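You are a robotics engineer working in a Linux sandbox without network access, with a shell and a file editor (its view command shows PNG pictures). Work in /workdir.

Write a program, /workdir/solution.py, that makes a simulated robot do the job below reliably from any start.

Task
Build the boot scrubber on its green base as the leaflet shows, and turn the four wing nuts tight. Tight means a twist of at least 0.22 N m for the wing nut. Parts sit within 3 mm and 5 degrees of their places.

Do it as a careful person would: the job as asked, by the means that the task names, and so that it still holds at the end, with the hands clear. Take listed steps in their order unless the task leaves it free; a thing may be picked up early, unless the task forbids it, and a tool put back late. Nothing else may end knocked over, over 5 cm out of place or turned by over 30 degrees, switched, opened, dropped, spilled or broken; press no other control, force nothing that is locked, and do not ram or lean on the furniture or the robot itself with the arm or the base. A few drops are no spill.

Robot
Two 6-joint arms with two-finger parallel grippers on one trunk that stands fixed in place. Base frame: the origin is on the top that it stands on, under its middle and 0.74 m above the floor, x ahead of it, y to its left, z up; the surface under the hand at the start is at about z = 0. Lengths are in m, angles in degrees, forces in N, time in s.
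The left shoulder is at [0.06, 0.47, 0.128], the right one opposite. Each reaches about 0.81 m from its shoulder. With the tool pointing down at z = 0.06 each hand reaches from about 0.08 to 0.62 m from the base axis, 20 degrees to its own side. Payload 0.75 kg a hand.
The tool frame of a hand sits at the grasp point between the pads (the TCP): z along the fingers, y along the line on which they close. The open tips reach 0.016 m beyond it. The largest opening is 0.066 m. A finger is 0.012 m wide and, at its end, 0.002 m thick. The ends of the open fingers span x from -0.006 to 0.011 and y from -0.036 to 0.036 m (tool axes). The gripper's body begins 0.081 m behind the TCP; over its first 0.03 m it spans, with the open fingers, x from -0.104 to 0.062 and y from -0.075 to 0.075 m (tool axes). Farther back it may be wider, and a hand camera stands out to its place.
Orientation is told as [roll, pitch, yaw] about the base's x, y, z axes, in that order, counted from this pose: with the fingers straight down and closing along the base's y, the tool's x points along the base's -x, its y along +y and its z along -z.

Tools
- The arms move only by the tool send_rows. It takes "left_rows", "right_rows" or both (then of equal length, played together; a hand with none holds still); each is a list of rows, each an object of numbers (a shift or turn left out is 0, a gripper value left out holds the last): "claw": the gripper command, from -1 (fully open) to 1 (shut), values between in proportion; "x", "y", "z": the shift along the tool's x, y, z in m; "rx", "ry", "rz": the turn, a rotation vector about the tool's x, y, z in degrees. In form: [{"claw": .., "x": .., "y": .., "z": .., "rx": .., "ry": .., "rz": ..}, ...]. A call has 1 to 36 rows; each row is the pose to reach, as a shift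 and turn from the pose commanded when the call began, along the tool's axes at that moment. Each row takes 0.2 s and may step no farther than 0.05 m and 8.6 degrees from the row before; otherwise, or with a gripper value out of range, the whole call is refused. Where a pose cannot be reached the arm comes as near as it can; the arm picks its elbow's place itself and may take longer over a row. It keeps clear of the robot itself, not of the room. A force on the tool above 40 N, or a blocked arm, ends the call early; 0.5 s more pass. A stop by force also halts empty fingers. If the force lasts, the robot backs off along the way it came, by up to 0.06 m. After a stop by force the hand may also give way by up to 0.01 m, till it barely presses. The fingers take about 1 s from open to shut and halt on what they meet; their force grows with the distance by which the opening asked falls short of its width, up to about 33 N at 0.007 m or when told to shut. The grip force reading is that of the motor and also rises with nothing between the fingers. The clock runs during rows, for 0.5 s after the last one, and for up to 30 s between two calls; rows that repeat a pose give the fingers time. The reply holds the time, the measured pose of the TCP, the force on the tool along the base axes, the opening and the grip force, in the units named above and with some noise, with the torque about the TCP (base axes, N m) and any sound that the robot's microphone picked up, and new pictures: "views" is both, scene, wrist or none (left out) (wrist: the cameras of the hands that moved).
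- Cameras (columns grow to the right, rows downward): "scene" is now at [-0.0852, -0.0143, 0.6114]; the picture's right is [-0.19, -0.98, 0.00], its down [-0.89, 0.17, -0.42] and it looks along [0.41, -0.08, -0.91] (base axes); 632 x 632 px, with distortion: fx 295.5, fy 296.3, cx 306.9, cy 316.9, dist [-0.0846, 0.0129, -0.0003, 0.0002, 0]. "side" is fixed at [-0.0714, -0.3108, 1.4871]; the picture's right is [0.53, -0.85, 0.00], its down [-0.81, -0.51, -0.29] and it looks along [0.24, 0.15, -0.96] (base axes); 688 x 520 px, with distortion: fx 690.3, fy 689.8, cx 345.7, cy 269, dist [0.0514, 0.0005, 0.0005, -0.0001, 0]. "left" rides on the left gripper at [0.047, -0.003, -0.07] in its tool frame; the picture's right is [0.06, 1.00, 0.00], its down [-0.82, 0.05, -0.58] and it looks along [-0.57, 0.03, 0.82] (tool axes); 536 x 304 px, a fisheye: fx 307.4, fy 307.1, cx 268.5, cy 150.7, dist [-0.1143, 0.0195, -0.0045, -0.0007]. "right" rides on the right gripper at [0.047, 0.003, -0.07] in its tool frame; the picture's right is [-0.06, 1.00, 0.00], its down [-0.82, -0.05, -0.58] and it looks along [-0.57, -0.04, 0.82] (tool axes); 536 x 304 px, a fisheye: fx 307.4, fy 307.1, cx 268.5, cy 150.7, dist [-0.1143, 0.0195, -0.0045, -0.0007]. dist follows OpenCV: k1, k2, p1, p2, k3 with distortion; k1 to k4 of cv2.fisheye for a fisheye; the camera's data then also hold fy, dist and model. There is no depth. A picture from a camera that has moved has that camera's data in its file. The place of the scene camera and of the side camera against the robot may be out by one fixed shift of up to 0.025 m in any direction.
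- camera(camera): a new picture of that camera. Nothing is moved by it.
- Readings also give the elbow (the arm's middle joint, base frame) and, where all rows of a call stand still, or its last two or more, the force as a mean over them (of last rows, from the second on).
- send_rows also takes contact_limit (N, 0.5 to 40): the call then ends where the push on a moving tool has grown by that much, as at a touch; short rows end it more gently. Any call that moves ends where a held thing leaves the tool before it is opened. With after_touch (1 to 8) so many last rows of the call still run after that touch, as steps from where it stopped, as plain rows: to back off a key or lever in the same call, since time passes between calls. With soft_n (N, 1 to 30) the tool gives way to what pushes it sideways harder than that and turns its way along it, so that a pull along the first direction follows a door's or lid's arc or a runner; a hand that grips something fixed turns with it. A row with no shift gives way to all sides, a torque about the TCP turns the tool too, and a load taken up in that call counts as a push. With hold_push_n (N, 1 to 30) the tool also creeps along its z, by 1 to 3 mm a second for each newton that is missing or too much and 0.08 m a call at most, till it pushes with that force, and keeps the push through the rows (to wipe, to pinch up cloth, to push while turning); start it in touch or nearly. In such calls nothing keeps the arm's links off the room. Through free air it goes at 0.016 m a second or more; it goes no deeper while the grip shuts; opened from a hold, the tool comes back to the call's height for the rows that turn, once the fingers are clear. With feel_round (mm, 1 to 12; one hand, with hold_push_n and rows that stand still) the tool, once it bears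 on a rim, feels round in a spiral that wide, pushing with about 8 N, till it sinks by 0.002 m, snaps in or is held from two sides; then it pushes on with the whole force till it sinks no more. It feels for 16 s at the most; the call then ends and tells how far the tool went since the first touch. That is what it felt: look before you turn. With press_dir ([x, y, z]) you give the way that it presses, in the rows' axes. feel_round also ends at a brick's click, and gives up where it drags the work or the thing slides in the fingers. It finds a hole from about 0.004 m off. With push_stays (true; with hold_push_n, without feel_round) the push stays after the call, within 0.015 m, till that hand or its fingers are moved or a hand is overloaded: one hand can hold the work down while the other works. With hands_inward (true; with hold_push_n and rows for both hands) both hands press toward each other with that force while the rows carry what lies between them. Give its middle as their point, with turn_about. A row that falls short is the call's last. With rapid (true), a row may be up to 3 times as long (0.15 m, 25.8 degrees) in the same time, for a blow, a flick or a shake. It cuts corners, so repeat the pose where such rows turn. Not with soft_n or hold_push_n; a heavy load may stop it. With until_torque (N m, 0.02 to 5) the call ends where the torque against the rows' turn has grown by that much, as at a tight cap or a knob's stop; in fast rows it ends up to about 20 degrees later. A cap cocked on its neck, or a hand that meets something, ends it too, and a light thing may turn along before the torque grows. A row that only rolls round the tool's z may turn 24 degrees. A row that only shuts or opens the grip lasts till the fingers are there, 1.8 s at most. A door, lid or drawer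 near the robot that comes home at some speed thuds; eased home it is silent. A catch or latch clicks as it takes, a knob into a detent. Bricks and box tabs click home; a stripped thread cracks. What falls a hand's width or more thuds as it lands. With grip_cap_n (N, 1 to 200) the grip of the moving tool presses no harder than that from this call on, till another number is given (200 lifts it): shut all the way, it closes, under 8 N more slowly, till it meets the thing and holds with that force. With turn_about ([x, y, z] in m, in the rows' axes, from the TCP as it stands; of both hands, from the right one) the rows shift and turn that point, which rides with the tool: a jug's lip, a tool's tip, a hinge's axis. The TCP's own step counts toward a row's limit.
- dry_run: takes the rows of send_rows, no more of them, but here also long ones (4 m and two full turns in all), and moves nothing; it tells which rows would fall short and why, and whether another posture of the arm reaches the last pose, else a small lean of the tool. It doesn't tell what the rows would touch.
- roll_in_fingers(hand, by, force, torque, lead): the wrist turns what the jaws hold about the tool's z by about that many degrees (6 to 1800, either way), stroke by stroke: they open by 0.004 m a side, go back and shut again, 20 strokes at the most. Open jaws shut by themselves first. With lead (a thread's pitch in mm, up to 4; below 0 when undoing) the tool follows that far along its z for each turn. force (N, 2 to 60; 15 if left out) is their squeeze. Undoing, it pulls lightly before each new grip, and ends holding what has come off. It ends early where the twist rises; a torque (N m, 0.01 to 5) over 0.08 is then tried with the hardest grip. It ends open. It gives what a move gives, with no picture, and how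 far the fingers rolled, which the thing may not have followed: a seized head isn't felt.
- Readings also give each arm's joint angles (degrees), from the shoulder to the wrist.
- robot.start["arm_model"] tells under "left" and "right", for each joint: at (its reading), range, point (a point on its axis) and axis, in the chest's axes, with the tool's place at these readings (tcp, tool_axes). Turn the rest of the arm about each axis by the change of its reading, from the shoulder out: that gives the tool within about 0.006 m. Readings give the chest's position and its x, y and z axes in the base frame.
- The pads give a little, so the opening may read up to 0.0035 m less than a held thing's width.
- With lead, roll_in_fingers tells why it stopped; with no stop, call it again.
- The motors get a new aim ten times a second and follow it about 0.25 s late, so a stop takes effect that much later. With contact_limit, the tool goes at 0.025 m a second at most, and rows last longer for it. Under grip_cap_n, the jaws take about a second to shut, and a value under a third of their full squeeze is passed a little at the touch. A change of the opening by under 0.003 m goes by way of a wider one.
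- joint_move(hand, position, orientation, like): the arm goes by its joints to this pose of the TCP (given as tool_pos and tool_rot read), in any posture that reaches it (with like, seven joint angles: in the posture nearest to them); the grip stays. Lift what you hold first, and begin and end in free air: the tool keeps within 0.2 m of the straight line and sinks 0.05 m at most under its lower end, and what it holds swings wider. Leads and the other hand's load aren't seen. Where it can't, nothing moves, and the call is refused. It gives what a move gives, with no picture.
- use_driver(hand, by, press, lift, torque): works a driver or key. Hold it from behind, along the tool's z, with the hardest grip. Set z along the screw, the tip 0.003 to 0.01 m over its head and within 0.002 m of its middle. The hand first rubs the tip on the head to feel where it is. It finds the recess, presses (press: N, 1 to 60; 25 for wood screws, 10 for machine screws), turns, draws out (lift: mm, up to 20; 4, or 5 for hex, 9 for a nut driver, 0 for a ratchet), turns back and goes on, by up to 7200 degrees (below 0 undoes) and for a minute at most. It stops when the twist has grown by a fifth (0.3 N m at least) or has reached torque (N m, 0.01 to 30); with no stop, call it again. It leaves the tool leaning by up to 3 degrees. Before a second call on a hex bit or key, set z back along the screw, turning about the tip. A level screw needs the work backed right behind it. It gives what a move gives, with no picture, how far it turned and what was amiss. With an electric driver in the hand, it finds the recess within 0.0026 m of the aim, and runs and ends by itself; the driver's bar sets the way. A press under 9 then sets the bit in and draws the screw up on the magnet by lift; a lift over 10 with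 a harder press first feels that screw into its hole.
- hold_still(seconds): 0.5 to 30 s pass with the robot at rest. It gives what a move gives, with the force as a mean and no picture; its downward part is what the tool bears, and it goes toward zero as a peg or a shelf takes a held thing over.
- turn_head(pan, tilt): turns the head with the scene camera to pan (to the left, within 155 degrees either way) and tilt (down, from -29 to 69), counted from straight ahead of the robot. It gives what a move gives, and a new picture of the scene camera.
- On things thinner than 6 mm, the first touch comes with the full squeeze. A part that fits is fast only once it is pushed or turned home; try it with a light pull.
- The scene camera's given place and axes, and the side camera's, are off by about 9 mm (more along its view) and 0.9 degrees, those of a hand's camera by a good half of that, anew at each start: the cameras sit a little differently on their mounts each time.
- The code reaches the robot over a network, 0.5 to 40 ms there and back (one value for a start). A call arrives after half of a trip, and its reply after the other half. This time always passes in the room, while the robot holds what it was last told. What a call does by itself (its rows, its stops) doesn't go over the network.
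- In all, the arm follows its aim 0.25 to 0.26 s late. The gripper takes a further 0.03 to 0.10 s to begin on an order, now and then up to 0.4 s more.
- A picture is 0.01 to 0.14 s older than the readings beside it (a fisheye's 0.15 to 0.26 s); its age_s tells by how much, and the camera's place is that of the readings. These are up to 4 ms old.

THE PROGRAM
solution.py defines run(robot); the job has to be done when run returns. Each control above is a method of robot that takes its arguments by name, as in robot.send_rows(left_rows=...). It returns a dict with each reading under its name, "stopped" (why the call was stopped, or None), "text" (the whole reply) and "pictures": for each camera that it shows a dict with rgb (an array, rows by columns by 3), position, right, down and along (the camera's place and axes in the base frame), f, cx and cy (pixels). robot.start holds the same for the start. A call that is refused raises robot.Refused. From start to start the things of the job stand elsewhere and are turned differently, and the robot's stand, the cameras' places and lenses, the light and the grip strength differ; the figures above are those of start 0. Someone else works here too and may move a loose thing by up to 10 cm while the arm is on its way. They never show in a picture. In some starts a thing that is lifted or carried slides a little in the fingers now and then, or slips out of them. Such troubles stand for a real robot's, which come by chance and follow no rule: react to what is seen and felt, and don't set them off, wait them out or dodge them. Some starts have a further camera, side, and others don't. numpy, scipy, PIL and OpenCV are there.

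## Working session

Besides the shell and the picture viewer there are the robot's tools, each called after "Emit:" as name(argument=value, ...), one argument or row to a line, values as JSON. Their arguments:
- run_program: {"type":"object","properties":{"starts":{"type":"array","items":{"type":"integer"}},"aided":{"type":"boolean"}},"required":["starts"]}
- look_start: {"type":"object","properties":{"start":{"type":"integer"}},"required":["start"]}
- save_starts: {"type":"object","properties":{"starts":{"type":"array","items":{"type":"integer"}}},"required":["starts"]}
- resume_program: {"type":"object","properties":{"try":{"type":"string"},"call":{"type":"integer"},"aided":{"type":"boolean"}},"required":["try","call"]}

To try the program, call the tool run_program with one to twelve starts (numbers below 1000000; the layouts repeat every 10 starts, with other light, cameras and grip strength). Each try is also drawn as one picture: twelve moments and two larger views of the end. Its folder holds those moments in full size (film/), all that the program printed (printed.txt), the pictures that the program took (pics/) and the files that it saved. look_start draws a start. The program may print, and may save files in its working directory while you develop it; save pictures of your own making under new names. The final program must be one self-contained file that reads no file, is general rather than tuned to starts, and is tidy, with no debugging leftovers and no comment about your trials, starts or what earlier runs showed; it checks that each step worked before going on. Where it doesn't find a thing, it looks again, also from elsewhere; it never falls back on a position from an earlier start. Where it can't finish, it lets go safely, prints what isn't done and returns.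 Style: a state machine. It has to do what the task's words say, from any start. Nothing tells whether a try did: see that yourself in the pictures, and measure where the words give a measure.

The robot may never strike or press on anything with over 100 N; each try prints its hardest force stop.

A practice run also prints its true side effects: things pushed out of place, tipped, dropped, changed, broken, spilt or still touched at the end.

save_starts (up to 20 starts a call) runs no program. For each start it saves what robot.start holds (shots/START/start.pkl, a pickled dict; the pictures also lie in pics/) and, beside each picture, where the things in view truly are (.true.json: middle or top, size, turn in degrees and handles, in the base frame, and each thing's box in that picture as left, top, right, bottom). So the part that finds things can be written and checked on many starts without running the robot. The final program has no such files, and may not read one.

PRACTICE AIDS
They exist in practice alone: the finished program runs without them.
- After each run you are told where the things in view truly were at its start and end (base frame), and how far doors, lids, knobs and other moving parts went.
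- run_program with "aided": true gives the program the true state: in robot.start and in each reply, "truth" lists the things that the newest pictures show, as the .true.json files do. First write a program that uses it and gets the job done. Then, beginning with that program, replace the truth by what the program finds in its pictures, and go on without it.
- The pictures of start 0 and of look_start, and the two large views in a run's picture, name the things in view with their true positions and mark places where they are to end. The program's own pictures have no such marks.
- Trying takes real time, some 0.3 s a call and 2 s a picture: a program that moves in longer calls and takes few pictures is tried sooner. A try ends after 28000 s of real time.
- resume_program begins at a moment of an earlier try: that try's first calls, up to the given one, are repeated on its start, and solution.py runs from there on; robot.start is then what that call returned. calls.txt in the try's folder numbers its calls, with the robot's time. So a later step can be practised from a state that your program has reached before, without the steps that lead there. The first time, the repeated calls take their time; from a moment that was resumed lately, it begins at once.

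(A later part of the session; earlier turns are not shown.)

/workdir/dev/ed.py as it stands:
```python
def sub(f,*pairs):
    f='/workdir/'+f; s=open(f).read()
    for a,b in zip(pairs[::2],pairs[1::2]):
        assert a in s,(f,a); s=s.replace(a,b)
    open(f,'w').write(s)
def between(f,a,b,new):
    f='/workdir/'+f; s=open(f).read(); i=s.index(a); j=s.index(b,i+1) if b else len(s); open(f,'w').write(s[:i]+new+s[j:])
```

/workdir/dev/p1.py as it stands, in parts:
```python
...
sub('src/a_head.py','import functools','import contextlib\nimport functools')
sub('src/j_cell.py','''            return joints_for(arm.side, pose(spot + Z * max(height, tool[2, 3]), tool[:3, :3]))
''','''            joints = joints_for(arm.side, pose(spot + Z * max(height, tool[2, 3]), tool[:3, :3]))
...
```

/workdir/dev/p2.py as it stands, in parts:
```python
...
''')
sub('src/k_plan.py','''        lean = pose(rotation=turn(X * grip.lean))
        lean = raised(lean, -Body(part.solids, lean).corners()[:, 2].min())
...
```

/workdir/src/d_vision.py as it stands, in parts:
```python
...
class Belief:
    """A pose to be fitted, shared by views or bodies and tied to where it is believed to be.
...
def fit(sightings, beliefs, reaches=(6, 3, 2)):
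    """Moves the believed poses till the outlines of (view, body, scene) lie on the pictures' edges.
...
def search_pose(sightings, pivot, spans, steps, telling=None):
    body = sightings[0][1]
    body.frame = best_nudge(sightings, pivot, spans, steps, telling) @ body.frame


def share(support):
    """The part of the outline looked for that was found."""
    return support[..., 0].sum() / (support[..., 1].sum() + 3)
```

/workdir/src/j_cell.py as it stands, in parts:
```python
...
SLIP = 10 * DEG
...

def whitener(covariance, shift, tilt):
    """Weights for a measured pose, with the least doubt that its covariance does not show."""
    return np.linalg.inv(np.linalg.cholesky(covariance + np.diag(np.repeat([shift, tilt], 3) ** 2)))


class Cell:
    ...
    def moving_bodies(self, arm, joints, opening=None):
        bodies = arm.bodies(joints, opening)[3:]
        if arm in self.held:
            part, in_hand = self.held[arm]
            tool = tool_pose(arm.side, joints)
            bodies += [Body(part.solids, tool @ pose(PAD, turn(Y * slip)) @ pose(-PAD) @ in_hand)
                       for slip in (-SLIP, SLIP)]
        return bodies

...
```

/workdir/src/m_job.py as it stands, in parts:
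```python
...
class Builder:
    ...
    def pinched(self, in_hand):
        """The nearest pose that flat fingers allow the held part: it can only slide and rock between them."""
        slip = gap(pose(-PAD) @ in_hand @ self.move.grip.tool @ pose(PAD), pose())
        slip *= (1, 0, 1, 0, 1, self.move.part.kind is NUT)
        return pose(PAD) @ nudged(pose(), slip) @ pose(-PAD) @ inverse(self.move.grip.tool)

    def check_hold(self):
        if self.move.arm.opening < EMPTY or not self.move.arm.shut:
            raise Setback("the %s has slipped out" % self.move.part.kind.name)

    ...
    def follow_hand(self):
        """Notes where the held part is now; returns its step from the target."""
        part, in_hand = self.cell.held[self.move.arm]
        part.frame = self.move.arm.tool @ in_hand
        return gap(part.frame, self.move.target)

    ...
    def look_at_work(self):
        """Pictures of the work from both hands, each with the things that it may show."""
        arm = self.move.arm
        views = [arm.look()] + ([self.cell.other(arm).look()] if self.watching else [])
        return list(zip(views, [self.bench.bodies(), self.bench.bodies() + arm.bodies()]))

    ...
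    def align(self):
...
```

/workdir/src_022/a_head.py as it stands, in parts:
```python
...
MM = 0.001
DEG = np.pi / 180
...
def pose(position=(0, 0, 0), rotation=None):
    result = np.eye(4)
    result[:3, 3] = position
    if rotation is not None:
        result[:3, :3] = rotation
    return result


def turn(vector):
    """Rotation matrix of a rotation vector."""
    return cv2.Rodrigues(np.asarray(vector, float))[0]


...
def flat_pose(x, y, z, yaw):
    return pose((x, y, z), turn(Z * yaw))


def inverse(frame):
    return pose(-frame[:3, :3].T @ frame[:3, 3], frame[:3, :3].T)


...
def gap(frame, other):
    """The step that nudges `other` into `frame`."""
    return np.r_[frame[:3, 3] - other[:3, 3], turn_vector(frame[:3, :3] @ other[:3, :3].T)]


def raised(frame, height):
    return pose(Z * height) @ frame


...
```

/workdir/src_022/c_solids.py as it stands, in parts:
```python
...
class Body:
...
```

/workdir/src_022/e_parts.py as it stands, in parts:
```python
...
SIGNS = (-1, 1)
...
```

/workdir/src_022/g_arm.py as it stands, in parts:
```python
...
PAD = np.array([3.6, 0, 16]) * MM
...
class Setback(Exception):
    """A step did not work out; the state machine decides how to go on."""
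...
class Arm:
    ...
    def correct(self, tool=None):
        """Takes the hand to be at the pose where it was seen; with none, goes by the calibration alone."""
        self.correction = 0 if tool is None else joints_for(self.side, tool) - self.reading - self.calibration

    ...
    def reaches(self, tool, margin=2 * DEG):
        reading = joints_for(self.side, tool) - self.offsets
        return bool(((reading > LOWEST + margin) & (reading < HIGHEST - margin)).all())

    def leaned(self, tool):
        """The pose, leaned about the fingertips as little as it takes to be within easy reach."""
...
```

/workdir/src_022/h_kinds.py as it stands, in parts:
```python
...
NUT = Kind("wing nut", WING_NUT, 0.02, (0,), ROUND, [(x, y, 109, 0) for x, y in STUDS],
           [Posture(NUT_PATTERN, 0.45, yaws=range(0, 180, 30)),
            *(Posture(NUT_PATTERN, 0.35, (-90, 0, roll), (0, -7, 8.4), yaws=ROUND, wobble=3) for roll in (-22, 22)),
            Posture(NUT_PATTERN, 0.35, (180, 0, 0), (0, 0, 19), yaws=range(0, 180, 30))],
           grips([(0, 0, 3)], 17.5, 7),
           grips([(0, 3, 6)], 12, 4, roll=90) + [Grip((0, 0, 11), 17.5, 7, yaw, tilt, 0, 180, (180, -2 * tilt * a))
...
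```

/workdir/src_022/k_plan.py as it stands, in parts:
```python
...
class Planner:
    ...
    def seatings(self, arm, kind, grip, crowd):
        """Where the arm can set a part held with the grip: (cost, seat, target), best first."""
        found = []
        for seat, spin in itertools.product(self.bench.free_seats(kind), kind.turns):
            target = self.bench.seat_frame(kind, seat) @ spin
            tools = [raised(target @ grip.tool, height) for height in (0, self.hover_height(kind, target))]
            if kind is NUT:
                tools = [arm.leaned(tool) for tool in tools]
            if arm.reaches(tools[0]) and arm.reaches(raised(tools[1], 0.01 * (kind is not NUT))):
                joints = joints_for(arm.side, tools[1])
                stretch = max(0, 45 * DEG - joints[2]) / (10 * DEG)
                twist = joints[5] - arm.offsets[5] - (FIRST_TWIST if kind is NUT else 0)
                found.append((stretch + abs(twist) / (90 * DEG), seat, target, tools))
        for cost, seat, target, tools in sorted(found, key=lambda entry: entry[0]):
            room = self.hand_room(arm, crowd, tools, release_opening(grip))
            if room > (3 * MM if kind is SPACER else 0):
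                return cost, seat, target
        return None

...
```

View /workdir/v/x.png

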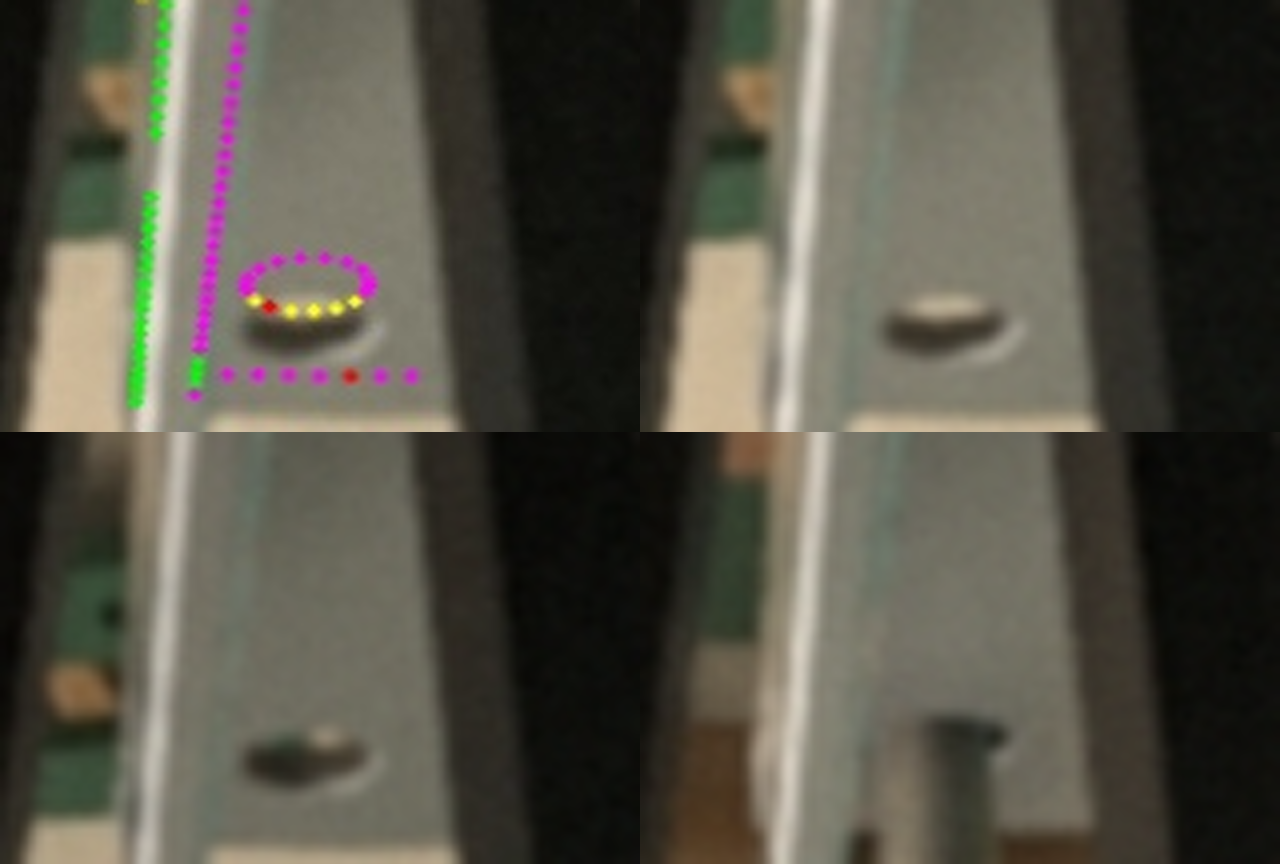

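```bash
cd /workdir/dev; python3 - <<'E'
from ed import *
between('src/m_job.py','    def measure_held(self','    def align(self','''    def slid_poses(self, sightings, pad, search):
        """Where the held part may be: first where it is believed, then where it seems to have slid."""
        part = self.move.part
        guesses, long = [part.frame], len(part.kind.holes) > 1
        if search and part.kind is NUT:
            search_pose(sightings, pad, (0.005, 0, 0.004, 0, 12 * DEG, 40 * DEG), (MM, 1, MM, 1, 4 * DEG, 4 * DEG))
        elif search and not long:
            search_pose(sightings, pad, (0.008, 0, 0.008, 0, 18 * DEG, 0), (1.2 * MM, 1, 1.2 * MM, 1, 3 * DEG, 1))
        elif search:
            search_pose(sightings, pose(pad[:3, 3], part.frame[:3, :3]), (0, 0, 0.01, 0, 22 * DEG, 0),
                        (1, 1, 0.7 * MM, 1, 0.5 * DEG, 1))
        guesses += [part.frame] * search
        for part.frame in guesses[:] if long else ():
            search_pose(sightings, part.frame, (0.02, 0, 0, 0, 0, 0), (0.7 * MM,) * 6, part.frame[:3, 0])
            guesses.append(part.frame)
        return [guess for i, guess in enumerate(guesses) if not any(np.allclose(guess, old) for old in guesses[:i])]

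    def measure_held(self, search=False):
        """Measures the held part against the base with both hands' cameras; returns how well it fits."""
        self.check_hold()
        arm, part, landmarks = self.move.arm, self.move.part, self.landmarks()
        arm.correct()
        self.cell.held[arm] = part, self.pinched(self.cell.held[arm][1])
        (own, _), *others = sights = self.look_at_work()
        self.follow_hand()
        for view, scene in others:
            fit([(view, body, scene) for body in landmarks], [Belief([view], 1 * MM, 0.2 * DEG)], (4, 3, 2))
        pad, of_part = arm.tool @ pose(PAD - Z * 4 * MM), [(view, part, scene) for view, scene in sights]
        of_base = [(view, body, scene) for view, scene in sights for body in landmarks]
        cameras = [thing for view, _ in sights for thing in (view, *view.screens)]
        starts, trials = [thing.frame for thing in cameras], []
        for part.frame in self.slid_poses(of_part, pad, search):
            for thing, frame in zip(cameras, starts):
                thing.frame = frame
            rocking = np.array([0.5, 3, 6 if part.kind is NUT else 0.3]) * DEG
            support = fit(of_part + of_base,
                          [Belief([own, part, *own.screens], 0.8 * MM, 0.2 * DEG, pad),
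                           Belief([part], np.array([1.2, 0.3, 1.5]) * MM, rocking, pad),
                           *(Belief([view], 0.5 * MM, 0.1 * DEG) for view, _ in others)], (6, 4, 3, 2))
            trials.append((share(support[:len(sights)]) - 0.02 * bool(trials), support, own.frame, part.frame))
        _, support, camera, part.frame = max(trials, key=lambda trial: trial[0])
        if support[len(sights):, 1].sum() > 40 and share(support[len(sights):]) < 0.3:
            raise Setback("the base is not where it was")
        arm.correct(camera @ inverse(arm.mount))
        self.cell.held[arm] = part, inverse(arm.tool) @ part.frame
        if part.kind is NUT:
            self.move.target = self.move.target @ flat_pose(0, 0, 0, gap(part.frame, self.move.target)[5])
        return share(support[:len(sights)])

''')
E
(python3 t43.py all 022_start55 022_start51 > /tmp/a.txt 2>&1 &  python3 t43.py all 022_start56 022_start53 > /tmp/b.txt 2>&1; wait); cat /tmp/a.txt /tmp/b.txt | cut -c1-200
```

```text
022_start55 223 align scraper bar 0.59->0.61 old [  1.  -4. 108.] [3.9 0.1 0.7] new [  0.8   0.7 108.3] [-0.5 -0.4 -0. ]
022_start55 274 lower scraper bar 0.50->0.55 old [-1.   1.5 -0.8] [ 1.4  2.4 -0.5] new [-0.9 -0.3 -0.7] [-0.6  2.3 -0.7]
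022_start55 449 lower spacer tube 0.54->0.65 old [-1.   0.8  2.6] [-0.1 -2.4  0.1] new [0.6 0.8 2.4] [ 0.2 -2.3 -1.8]
022_start55 678 align wing nut 0.53->0.53 old [-2.  -2.6 31.3] [-2.1 -3.2  4.7] new [-2.2 -0.6 29.2] [ 0.6 -1.9 -5.8]
022_start55 871 align wing nut 0.54->0.56 old [ 1.  -1.  31.2] [-2.5 -2.3  2.2] new [-0.2 -1.6 30. ] [-1.1 -0.6  1.3]
022_start55 875 align wing nut 0.52->0.59 old [ 0.1  1.4 23.2] [-2.9 -2.5  3. ] new [-1.7  0.7 21.9] [-1.4 -1.   1. ]
022_start55 993 align wing nut 0.54->0.61 old [-0.2 -1.5 23.8] [-1.2 -2.7  2.3] new [-0.3  0.7 22. ] [ 1.3 -0.8 -2.6]
022_start55 999 insert wing nut 0.58->0.61 old [-0.2 -1.5  8.3] [-0.9 -1.8  2.8] new [-0.3  0.1  7. ] [ 0.7 -0.4 -0.2]
022_start55 73 mean share change 0.003 median shift 0.20
022_start51 264 align scraper bar 0.82->0.82 old [  0.8   4.  142.9] [3.4 0.7 0.2] new [  0.7   1.  143. ] [0.6 0.6 0.2]
022_start51 268 align scraper bar 0.77->0.78 old [ -0.1  -0.7 107.4] [2.8 0.7 0.4] new [ -0.2  -3.3 107.4] [0.6 0.8 0.3]
022_start51 274 insert scraper bar 0.74->0.73 old [-0.1 -0.2 93.9] [2.7 0.9 0.5] new [-0.5 -2.3 94.1] [0.6 0.9 0.5]
022_start51 278 lower scraper bar 0.62->0.63 old [-0.   0.5  0. ] [3.2 1.2 0.4] new [ 0.  -1.7 -0.1] [1.1 1.2 0.1]
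022_start51 706 align wing nut 0.56->0.60 old [-0.3  1.2 32.4] [-0.1 -0.3  2.2] new [ 0.3  2.5 31.3] [-1.3  1.1  3.9]
022_start51 710 align wing nut 0.65->0.68 old [-0.4  0.7 24.4] [-0.7 -0.8  3. ] new [ 0.4  2.2 23.1] [-1.1  0.8  3.5]
022_start51 715 insert wing nut 0.56->0.65 old [-0.7 -1.5  9.5] [-1.1 -0.5  4.4] new [0.2 0.3 8.4] [-0.9  1.   2.7]
022_start51 719 insert wing nut 0.60->0.65 old [-0.3 -1.2  8. ] [-1.6 -0.2  7.6] new [1.  1.4 6.2] [-1.1  1.7  1.1]
022_start51 908 align wing nut 0.53->0.56 old [ 1.5  0.7 34.4] [ 4.8 -2.9 -6.1] new [ 4.1  0.6 33.6] [ 4.2 -3.1  1.7]
022_start51 1030 align wing nut 0.64->0.66 old [ 0.9 -0.9 23.3] [1.1 2.3 1.1] new [ 0.8  1.8 22.7] [-1.6  3.3 -1.1]
022_start51 1035 insert wing nut 0.57->0.58 old [ 0.1 -1.3  8.4] [-0.2  1.8  3.4] new [0.1 2.9 7.1] [-1.4  3.6 -0.9]
022_start51 71 mean share change 0.006 median shift 0.14
022_start56 219 align scraper bar 0.79->0.83 old [  1.7  -4.6 109.7] [-9.1 -4.5  0.3] new [  1.8   1.8 109.7] [-2.4 -4.5  0.2]
022_start56 225 insert scraper bar 0.70->0.80 old [ 1.1 -4.4 99.6] [-12.9  -5.2   0.1] new [ 1.3  6.  99.5] [-2.5 -5.1  0.1]
022_start56 229 insert scraper bar 0.69->0.75 old [ 1.2 -4.3 99.7] [-16.8  -5.4  -0.1] new [ 1.4  9.8 99.6] [-2.6 -5.4 -0.1]
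022_start56 232 align scraper bar 0.75->0.83 old [  0.3  -4.  111.7] [-20.2  -4.6   0. ] new [  0.5  13.5 111.7] [-2.6 -4.7 -0. ]
022_start56 236 align scraper bar 0.75->0.85 old [  0.7  -4.1 109. ] [-24.7  -4.9   0. ] new [  0.9  18.1 109. ] [-2.4 -4.8  0. ]
022_start56 241 insert scraper bar 0.66->0.75 old [ 0.8 -3.  92. ] [-26.3  -4.9  -3.4] new [ 1.1 22.  93.5] [-1.2 -4.9 -3.5]
022_start56 245 insert scraper bar 0.49->0.83 old [ 0.7 -3.  92. ] [-29.6  -5.   -6.4] new [ 0.8 26.5 93.1] [ 0.  -4.7 -7.5]
022_start56 247 insert scraper bar 0.68->0.81 old [ 0.8 -3.9 90.9] [-30.8  -4.6  -7.6] new [ 0.9 26.6 93. ] [ 0.1 -4.7 -7.5]
022_start56 250 align scraper bar 0.71->0.82 old [  1.4  -3.9 109.3] [-34.2  -4.4  -7.5] new [  1.5  30.5 109.5] [ 0.2 -4.5 -7.5]
022_start56 254 align scraper bar 0.70->0.82 old [  0.2  -3.8 108.4] [-38.2  -4.4  -7.6] new [  0.4  34.5 108.5] [ 0.3 -4.5 -7.5]
022_start56 259 insert scraper bar 0.63->0.78 old [ 1.5 -3.3 94.6] [-42.   -4.8  -9.9] new [ 1.7 39.8 96.2] [ 1.1 -4.7 -9.9]
022_start56 263 insert scraper bar 0.49->0.60 old [ 0.3 -3.3 92.3] [-44.9  -5.1 -12.6] new [ 0.7 43.7 94.4] [  2.2  -5.  -13. ]
022_start56 265 insert scraper bar 0.62->0.75 old [ 0.4 -3.  90.7] [-44.7  -4.8 -14.3] new [ 0.7 44.  94.1] [  2.5  -4.6 -14.3]
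022_start56 268 align scraper bar 0.63->0.79 old [  0.5  15.7 110. ] [-30.1  -4.5 -14.3] new [  0.7  48.5 110.2] [  2.8  -4.5 -14.2]
022_start56 272 align scraper bar 0.69->0.79 old [ -0.   -3.6 109.4] [-33.5  -4.4 -14.4] new [  0.2  32.1 109.4] [  2.5  -4.5 -14.2]
022_start56 277 insert scraper bar 0.65->0.75 old [-0.1 -3.1 93. ] [-35.2  -4.4 -17.7] new [ 0.2 35.8 95.1] [  3.7  -4.4 -17.7]
022_start56 281 insert scraper bar 0.53->0.63 old [ 0.7 -3.1 92.8] [-38.1  -4.2 -20.8] new [ 0.9 39.5 95. ] [  4.5  -4.3 -20.5]
022_start56 284 align scraper bar 0.64->0.76 old [  0.5   5.9 108.7] [-33.5  -4.1 -21.6] new [  0.8  44.3 109.4] [  5.   -4.1 -21.4]
022_start56 314 align scraper bar 0.76->0.80 old [ -1.5  -3.3 145.9] [-2.3 -0.5  0.2] new [ -1.5  -1.7 145.9] [-0.6 -0.6  0.2]
022_start56 790 align wing nut 0.59->0.59 old [-2.1 -0.7 30. ] [-2.1  1.6  1.2] new [-0.8 -0.2 31. ] [-0.8  0.4 -1.5]
022_start56 1142 align wing nut 0.60->0.62 old [ 0.2 -1.  29.6] [ 1.5  0.3 -2.2] new [ 0.3 -3.2 31.6] [ 0.8 -1.6 -4.4]
022_start56 1146 align wing nut 0.48->0.50 old [-0.4 -3.7 26.6] [-1.8 -2.7  5.8] new [-0.1 -2.2 25.9] [ 1.3 -2.2 -5. ]
022_start56 96 mean share change 0.022 median shift 0.30
022_start53 254 lower scraper bar 0.76->0.79 old [-0.1 -0.1 -0.8] [-1.8  1.4  2.5] new [-0.3  2.1 -2.8] [-1.1  2.3  3.2]
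022_start53 640 align cover strip 0.80->0.81 old [ 0.7  1.8 53. ] [1.5 0.8 0.2] new [-0.6  2.  53. ] [-1.1  0.8  0. ]
022_start53 681 align wing nut 0.66->0.59 old [-2.4 -1.2 27.8] [-3.4  1.2  0.4] new [-0.1 -0.  30.7] [ 0.9 -1.6  3.4]
022_start53 812 insert wing nut 0.65->0.42 old [-0.2  0.4  7.5] [1.3 1.1 2. ] new [-0.2  1.1  7.6] [ 1.8  1.3 -3.7]
022_start53 927 align wing nut 0.61->0.57 old [ 0.5  1.6 30.3] [ 0.2  2.  -2.6] new [-1.1  4.4 27.9] [-2.4  5.   5.8]
022_start53 931 align wing nut 0.56->0.56 old [ 0.4  0.4 21. ] [-0.8  3.3 -2.5] new [-0.7  2.3 19.5] [-2.4  5.1  5.1]
022_start53 937 insert wing nut 0.50->0.55 old [ 0.7 -0.   8.3] [-1.1  4.3 -2.6] new [-0.2  1.4  7.9] [-2.3  5.2  3.4]
022_start53 939 insert wing nut 0.49->0.56 old [ 0.7 -0.1  8.1] [-1.   4.3 -3. ] new [-0.1  1.2  7.7] [-2.1  5.1  2.4]
022_start53 1073 align wing nut 0.39->0.55 old [ 1.1  2.7 21.7] [ 2.5  1.6 -4.2] new [ 1.1 -1.3 24.5] [-0.8 -2.2 -3.3]
022_start53 1078 insert wing nut 0.56->0.67 old [-0.4  0.8  5.3] [ 2.3  1.9 -4.3] new [-0.3 -2.6  8.7] [-0.8 -2.2 -4.9]
022_start53 76 mean share change 0.007 median shift 0.25
```

```bash
cd /workdir/dev; python3 - <<'E'
from ed import *
sub('src/m_job.py','''        starts, trials = [thing.frame for thing in cameras], []
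''','''        starts, trials = [thing.frame for thing in cameras], []
        margin = 0.02 if len(part.kind.holes) > 1 else 0.05
''','- 0.02 * bool(trials)','- margin * bool(trials)')
E
cat t41.py; python3 t41.py 2>&1 | cut -c1-200 | tail -30; ls /workdir/runs
```

```text
from rec import *
for d in sorted(glob.glob('/workdir/runs/02*_start*')):
    run=os.path.basename(d)
    if not os.path.exists(d+'/log.txt'): continue
    L=list(loglines(run)); state=None; grasp=None; n=0; out=[]
    for i,(c,t,s) in enumerate(L):
        if s.startswith('== '):
            state=s.split()[1]
            if state=='grasp': what=s; 
        if state=='grasp' and ' 0.0 -> ' in s: grasp=(c,t); n+=1
        if ('left the tool' in s and state not in('verify','run_down','recover','choose') and not (state=='lay_down' and any('open' in x[2] for x in L[i-3:i])) ) or 'has slipped' in s:
            out.append('   pick %d %s state %s dt %.0f call %d | %s'%(n,what[9:75],state,t-grasp[1],c,s[-45:]))
        if 'slid too far' in s: out.append('   pick %d slid too far %s'%(n,what[9:40]))
    print(run,n,'picks'); print(*out,sep='\n',end='\n' if out else '')
   pick 4 left red sole brush seat 0 tilt 0 at [283. 594.  -0.] 141 to [311. state bring dt 4 call 162 | he tool; the commanded pose is now the  {} []
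020_start34 25 picks
020_start35 28 picks
   pick 14 right side brush seat None tilt 26 at [ 301. -129.    1.] 178 to [ state grasp dt 3 call 548 |  the tool; the commanded pose is now th {} []
   pick 14 right side brush seat None tilt 26 at [ 301. -129.    1.] 178 to [ state grasp dt 3 call 548 | sp Setback('the side brush has slipped out') 
020_start36 5 picks
020_start38 0 picks
020_start39 26 picks
021_start41 6 picks
021_start42 11 picks
021_start46 7 picks
021_start48 7 picks
022_start50 0 picks
022_start51 25 picks
   pick 4 left red sole brush seat 0 tilt 0 at [165. 351.   0.] 8 to [267.   state grasp dt 3 call 163 | the tool; the commanded pose is now the {} []
   pick 4 left red sole brush seat 0 tilt 0 at [165. 351.   0.] 8 to [267.   state grasp dt 3 call 163 | etback('the red sole brush has slipped out') 
   pick 15 left side brush seat 1 tilt 0 at [101.  -2.  -1.] -90 to [265. 213 state grasp dt 3 call 527 | the tool; the commanded pose is now the {} []
   pick 15 left side brush seat 1 tilt 0 at [101.  -2.  -1.] -90 to [265. 213 state grasp dt 3 call 527 | sp Setback('the side brush has slipped out') 
022_start52 21 picks
022_start53 23 picks
022_start54 19 picks
022_start55 22 picks
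022_start56 25 picks
   pick 5 slid too far left scraper bar seat 1 tilt 8 
   pick 9 slid too far right spacer tube seat 2 tilt 1
   pick 11 slid too far right spacer tube seat 2 tilt 1
022_start57 5 picks
022_start58 7 picks
   pick 3 right black sole brush seat 1 tilt 0 at [139.   0.   1.] 90 to [31 state bring dt 10 call 116 | commanded pose is now th {'heard': 'thud'} []
022_start59 22 picks
002_start0
003_start0
004_start4
005_start20
005_start21
005_start22
006_start23
006_start24
006_start25
006_start26
006_start27
006_start28
006_start29
007_start21
007_start22
008_start21
009_start21
010_start21
011_start4
012_start4
013_start0
013_start4
014_start0
015_start0
016_start0
017_start0
018_start0
019_start7
020_start30
020_start31
020_start33
020_start34
020_start35
020_start36
020_start38
020_start39
021_start41
021_start42
021_start46
021_start48
022_start50
022_start51
022_start52
022_start53
022_start54
022_start55
022_start56
022_start57
022_start58
022_start59
```

```bash
cd /workdir/dev; cat t22.py; cat t37.py; grep -n "slid too far" -B6 ../runs/022_start56/log.txt | grep -E "held|SETBACK" | cut -c1-170
```

```text
# offline planner check on the true layouts
from t15 import *
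BASES=[(.315,-.15),(.265,.1),(.315,-.05),(.315,.15),(.315,.05),(.315,.05),(.315,.15),(.315,.1),(.315,-.15),(.315,.05)]
LEAF=[(.562,-.422,1.3),(.515,-.239,2),(.563,-.358,2),(.569,-.205,-4),(.555,-.237,3.6),(.566,-.235,2.6),(.568,-.177,1.2),(.556,-.252,4.9),(.574,-.463,1.2),(.527,-.291,4.7)]
class R: pass
def layout(n):
    r=R(); r.start=pickle.load(open('../shots/%d/start.pkl'%n,'rb')); b=Builder(r); B=b.bench
    B.base=Body(BASE,flat_pose(*BASES[n],FEET,0)); B.leaflet=[Body(LEAFLET,flat_pose(*LEAF[n][:2],0,LEAF[n][2]*DEG))]
    T={}
    for f in glob.glob('../shots/%d/pics/*.true.json'%n)+glob.glob('../shots/%d/pics/*.true.json'%(n+10)):
        j=json.load(open(f))
        for t in (j if isinstance(j,list) else j['things']): T[t['name'],round(t['centre'][0],2),round(t['centre'][1],2)]=t
    for t in T.values():
        k=[k for k in SEARCH_ORDER if k.name in t['name']]
        if k and all(norm(p.frame[:2,3]-body_of(t,1).frame[:2,3])>0.02 for p in B.parts): B.parts.append(Part(k[0],body_of(t,1).frame))
    for a in b.arms: a.reading=joints_for(a.side,b.cell.rest_pose(a))
    return b
if __name__=='__main__':
  for n in map(int,sys.argv[1:] or range(10)):
    b=layout(n); B=b.bench; out=[]; t0=time.time()
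    for step in STEPS:
        for i in range(12):
            parts=[p for k in step for p in B.loose(k)]
            if not parts: break
            m=b.planner.best_move(parts,b.arms)
            if m is None:
                out.append('NONE%s'%[(p.kind.name[:3],*p.frame[:2,3].round(3).tolist(),round(yaw_of(p.frame)/DEG)) for p in parts])
                for p in parts: p.seat=B.free_seats(p.kind)[0]; p.frame=B.seat_frame(p.kind,p.seat)
                break
            out.append(('DRAG' if m.pull is not None else '')+'%s%s%s%s'%(m.part.kind.name[:3],m.arm.side[0].upper(),'%.0f'%(m.grip.tilt/DEG) if m.grip.tilt else '','' if m.seat is not None else '>(%.2f,%.2f)'%tuple(m.target[:2,3])))
            m.part.frame,m.part.seat=m.target,m.seat
    print(n,len(B.parts),'%.1fs'%(time.time()-t0),' '.join(out))
from t22 import *
rng=np.random.default_rng(1)
for si,kind in ((0,RED_SOLE),(1,BAR),(2,SPACER),(3,SIDE),(5,NUT)):
  if len(sys.argv)>1 and kind.name[:3] not in sys.argv: continue
  for posture in kind.postures[1:]:
    res=[];tt=[]
    for n in range(10):
        b=layout(n); B=b.bench
        for step in STEPS[:si]:
            for k in step:
                for p in B.loose(k): p.seat=B.free_seats(k)[0]; p.frame=B.seat_frame(k,p.seat)
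        part=B.loose(kind)[0]; home=part.frame[:2,3]
        for _ in range(200):
            xy=home+(B.base.frame[:2,3]-home)*rng.uniform(0,0.8)+rng.normal(0,0.03,2)
            part.frame=flat_pose(*xy,0,rng.uniform(0,6.28))@posture.rest
            if Crowd(B.bodies(part)+ROOM[1:]).clearance([part])>0.002: break
        t=time.time(); m=b.planner.best_move([part],b.arms); tt.append(time.time()-t)
        res.append('NONE(%.2f,%.2f,c%.0f)'%(*xy,1e3*Crowd(B.bodies(part)).clearance([part])) if m is None else 'clear' if m.part is not part else '%s%.0f/z%.0f'%(m.arm.side[0],m.grip.tilt/DEG,Body(part.solids,m.target).corners()[:,2].min()*1e3))
    print(kind.name,*res,'max %.1fs'%max(tt),flush=True)
333-[284 520 c23]    fit d284_6_measure_held.jpg 154/168 | -0.5 0.0 0.0 -0.1 -0.1 -0.1
334-[284 520 c23]    fit d284_7_measure_held.jpg 45/65 88/141 13/20 153/168 | -0.1 -0.0 -0.2 0.1 -0.0 -0.0 | 0.2 0.3 0.6 0.1 -0.4 0.1 | -0.0 -0.0 -0.0 -0.0 0.0 -0.0
335-[284 520 c23]   held 0.64 True from target [  0.5   5.9 108.7   1.3  -0.1  -0.3] in hand [-33.5  -0.3  -4.1   0.1 -21.6   0.1]
336:[284 520 c23] SETBACK align Setback('the scraper bar has slid too far in the fingers') 
511-[435 856 c33]    fit d435_9_measure_held.jpg 141/149 | -0.4 0.1 0.5 -0.1 -0.1 -0.1
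512-[435 856 c33]    fit d435_0_measure_held.jpg 63/73 19/23 47/57 142/149 | 0.5 -0.3 -0.1 0.0 -0.0 0.1 | 0.3 0.0 -1.4 0.1 -1.6 -0.0 | 0.0 -0.0 0.0 -0.0 0.0 -0.0
513-[435 856 c33]   held 0.83 True from target [ -0.6  -0.7 114.1   2.3  -1.4  -0.5] in hand [ 1.   0.6 -1.  -1.2  2.3  0. ]
514:[435 856 c33] SETBACK align Setback('the spacer tube has slid too far in the fingers') 
587-[500 1004 c36]    fit d500_4_measure_held.jpg 124/133 | -0.5 0.5 0.3 -0.2 -0.1 -0.1
588-[500 1004 c37]    fit d500_5_measure_held.jpg 60/71 20/24 50/58 125/133 | 0.5 -0.1 0.1 0.0 -0.0 0.1 | -0.3 0.0 -0.4 0.2 1.8 -0.0 | 0.0 0.0 -0.0 -0.0 0.0 -0.0
589-[500 1004 c37]   held 0.81 True from target [ -2.8  -1.4 114.7   2.6  -1.7  -0.3] in hand [ 0.2  0.1 -1.8 -1.4  2.7  0. ]
590:[500 1004 c37] SETBACK align Setback('the spacer tube has slid too far in the fingers') 
```

```bash
cd /workdir/dev; python3 t22.py > /tmp/t22_old.txt 2>&1 & cd /workdir/dev; sleep 3; python3 - <<'E'
from ed import *
sub('src/k_plan.py','''            if kind is NUT:
                tools = [arm.leaned(tool) for tool in tools]
            if arm.reaches(tools[0]) and arm.reaches(raised(tools[1], 0.01 * (kind is not NUT))):
''','''            if kind is NUT:
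                tools = needed = [arm.leaned(tool) for tool in tools]
            else:
                needed = [tools[0]] + [rocked(raised(tools[1], 0.005), sign * 3 * DEG) for sign in SIGNS]
            if all(map(arm.reaches, needed)):
''')
sub('src/j_cell.py','''def whitener(''','''def rocked(tool, angle):
    """The pose turned about the line between the fingertips, as a held part may turn."""
    return tool @ pose(PAD, turn(Y * angle)) @ pose(-PAD)


def whitener(''','''[Body(part.solids, tool @ pose(PAD, turn(Y * slip)) @ pose(-PAD) @ in_hand)
                       for slip in (-SLIP, SLIP)]''','''[Body(part.solids, rocked(tool, slip) @ in_hand) for slip in (-SLIP, SLIP)]''')
E
python3 t22.py > /tmp/t22_new.txt 2>&1; wait; paste -d'\n' /tmp/t22_old.txt /tmp/t22_new.txt | cut -c1-330
```

```text
0 16 1.1s redR16 blaR blaR16 redL>(0.14,0.00) redR scrL16 scrL>(0.14,0.00) scrR spaR spaR spaR spaR16 sidR sidR8 covR covR winR8>(0.14,0.00) winR winR
0 16 1.3s redR16 blaR blaR16 redL>(0.14,0.00) redR scrL>(0.14,0.00) scrR scrL>(0.14,0.00) scrR spaR spaR spaR spaR16 sidR sidR8 covR covR winR8>(0.14,0.00) winR winR
1 16 0.9s blaL blaL redL redL scrL scrL spaR spaR spaL spaR>(0.12,0.00) spaL sidR sidR>(0.10,0.00) sidL covR covR>(0.10,0.00) covL winL8>(0.40,0.33) winL winL
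1 16 0.9s blaL blaL redL redL scrL scrL spaR spaR spaL spaR>(0.12,0.00) spaL sidR sidR>(0.10,0.00) sidL covR covR>(0.10,0.00) covL winL8>(0.40,0.33) winL winL
2 16 1.1s blaL redL redL16 DRAGblaL44>(0.67,0.15) blaL36>(0.12,0.00) blaR scrL8 scrL16 spaR spaR spaR8 spaR>(0.14,0.00) spaL sidR sidR16 covR covR16 winR winR
2 16 1.2s blaL redL redL16 DRAGblaL44>(0.67,0.15) blaL36>(0.12,0.00) blaR scrL8 scrL16 spaR spaR spaR8 spaR>(0.14,0.00) spaL sidR sidR16 covR covR16 winR winR
3 16 1.4s blaL redL blaL redL scrL scrL spaR8 spaL16 spaR16 spaR>(0.14,0.00) spaL sidL sidR8 covR16 covR>(0.14,0.00) covL winR winR16>(0.14,0.00) winL
3 16 2.0s blaL redL blaL redL scrL scrL spaR8 spaL16 spaR>(0.14,0.00) spaL spaR>(0.14,0.00) spaL8 sidL sidR8 covR16 covR>(0.14,0.00) covL winR winR16>(0.14,0.00) winL
4 16 0.8s blaL redL blaL redL scrL scrL8 spaR spaL spaR spaL26>(0.40,0.28) spaL sidR sidR>(0.14,0.00) sidL covR covR>(0.14,0.00) covL winL16>(0.40,0.28) winL winL8>(0.40,0.28) winL
4 16 0.9s blaL redL blaL redL scrL scrL8 spaR spaL spaR spaL26>(0.40,0.28) spaL sidR sidR>(0.14,0.00) sidL covR covR>(0.14,0.00) covL winL16>(0.40,0.28) winL winL8>(0.40,0.28) winL
5 16 0.8s blaL redL blaL redL scrL scrL spaL8 spaR8 spaL16 spaL26>(0.14,0.00) spaR sidR8 sidR>(0.14,0.00) sidL covR covR>(0.14,0.00) covL winR16>(0.14,0.00) winR winL
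5 16 0.9s blaL redL blaL redL scrL scrL spaL8 spaR8 spaL16 spaL26>(0.14,0.00) spaR sidR8 sidR>(0.14,0.00) sidL covR covR>(0.14,0.00) covL winR16>(0.14,0.00) winR winL
6 16 1.6s blaL8 redL blaL redL scrL scrL8 spaR8 spaR16 spaR>(0.14,0.00) spaL spaR>(0.14,0.00) spaL sidL8 sidR8 covR16 covR>(0.14,0.00) covL winR winR>(0.14,0.00) winL
6 16 2.3s blaL8 redL blaL redL scrL scrL8 spaR8 spaR>(0.14,0.00) spaL spaR>(0.14,0.00) spaL spaR>(0.14,0.00) spaL8 sidL8 sidR8 covR16 covR>(0.14,0.00) covL winR winR>(0.14,0.00) winL
7 16 0.9s redL blaL redL blaL scrL scrL spaR spaR8 spaL16 spaR>(0.14,0.00) spaL sidR16 sidR>(0.14,0.00) sidL covR covR>(0.14,0.00) covL winL winR
7 16 1.1s redL blaL redL blaL scrL scrL spaR spaR8 spaL16 spaR>(0.14,0.00) spaL sidR16 sidR>(0.14,0.00) sidL covR covR>(0.14,0.00) covL winL winR
8 16 1.3s blaR8 blaL>(0.14,0.00) blaR redL>(0.14,0.00) redR redL>(0.14,0.00) redR scrL16 scrL36>(0.14,0.00) scrR spaR spaR spaR spaR16 sidR8 sidR covR covR winR winR8>(0.44,-0.38) winR
8 16 1.4s blaR8 blaL>(0.14,0.00) blaR redL>(0.14,0.00) redR redL>(0.14,0.00) redR scrL>(0.14,0.00) scrR scrL36>(0.14,0.00) scrR spaR spaR spaR spaR16 sidR8 sidR covR covR winR winR8>(0.44,-0.38) winR
9 16 0.7s blaL blaL redL redL scrL scrL spaR spaL8 spaR spaL26>(0.40,0.28) spaL sidR sidR>(0.14,0.00) sidL covR covR>(0.14,0.00) covL winL winL8>(0.40,0.28) winL
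9 16 0.7s blaL blaL redL redL scrL scrL spaR spaL8 spaR spaL26>(0.40,0.28) spaL sidR sidR>(0.14,0.00) sidL covR covR>(0.14,0.00) covL winL winL8>(0.40,0.28) winL
```

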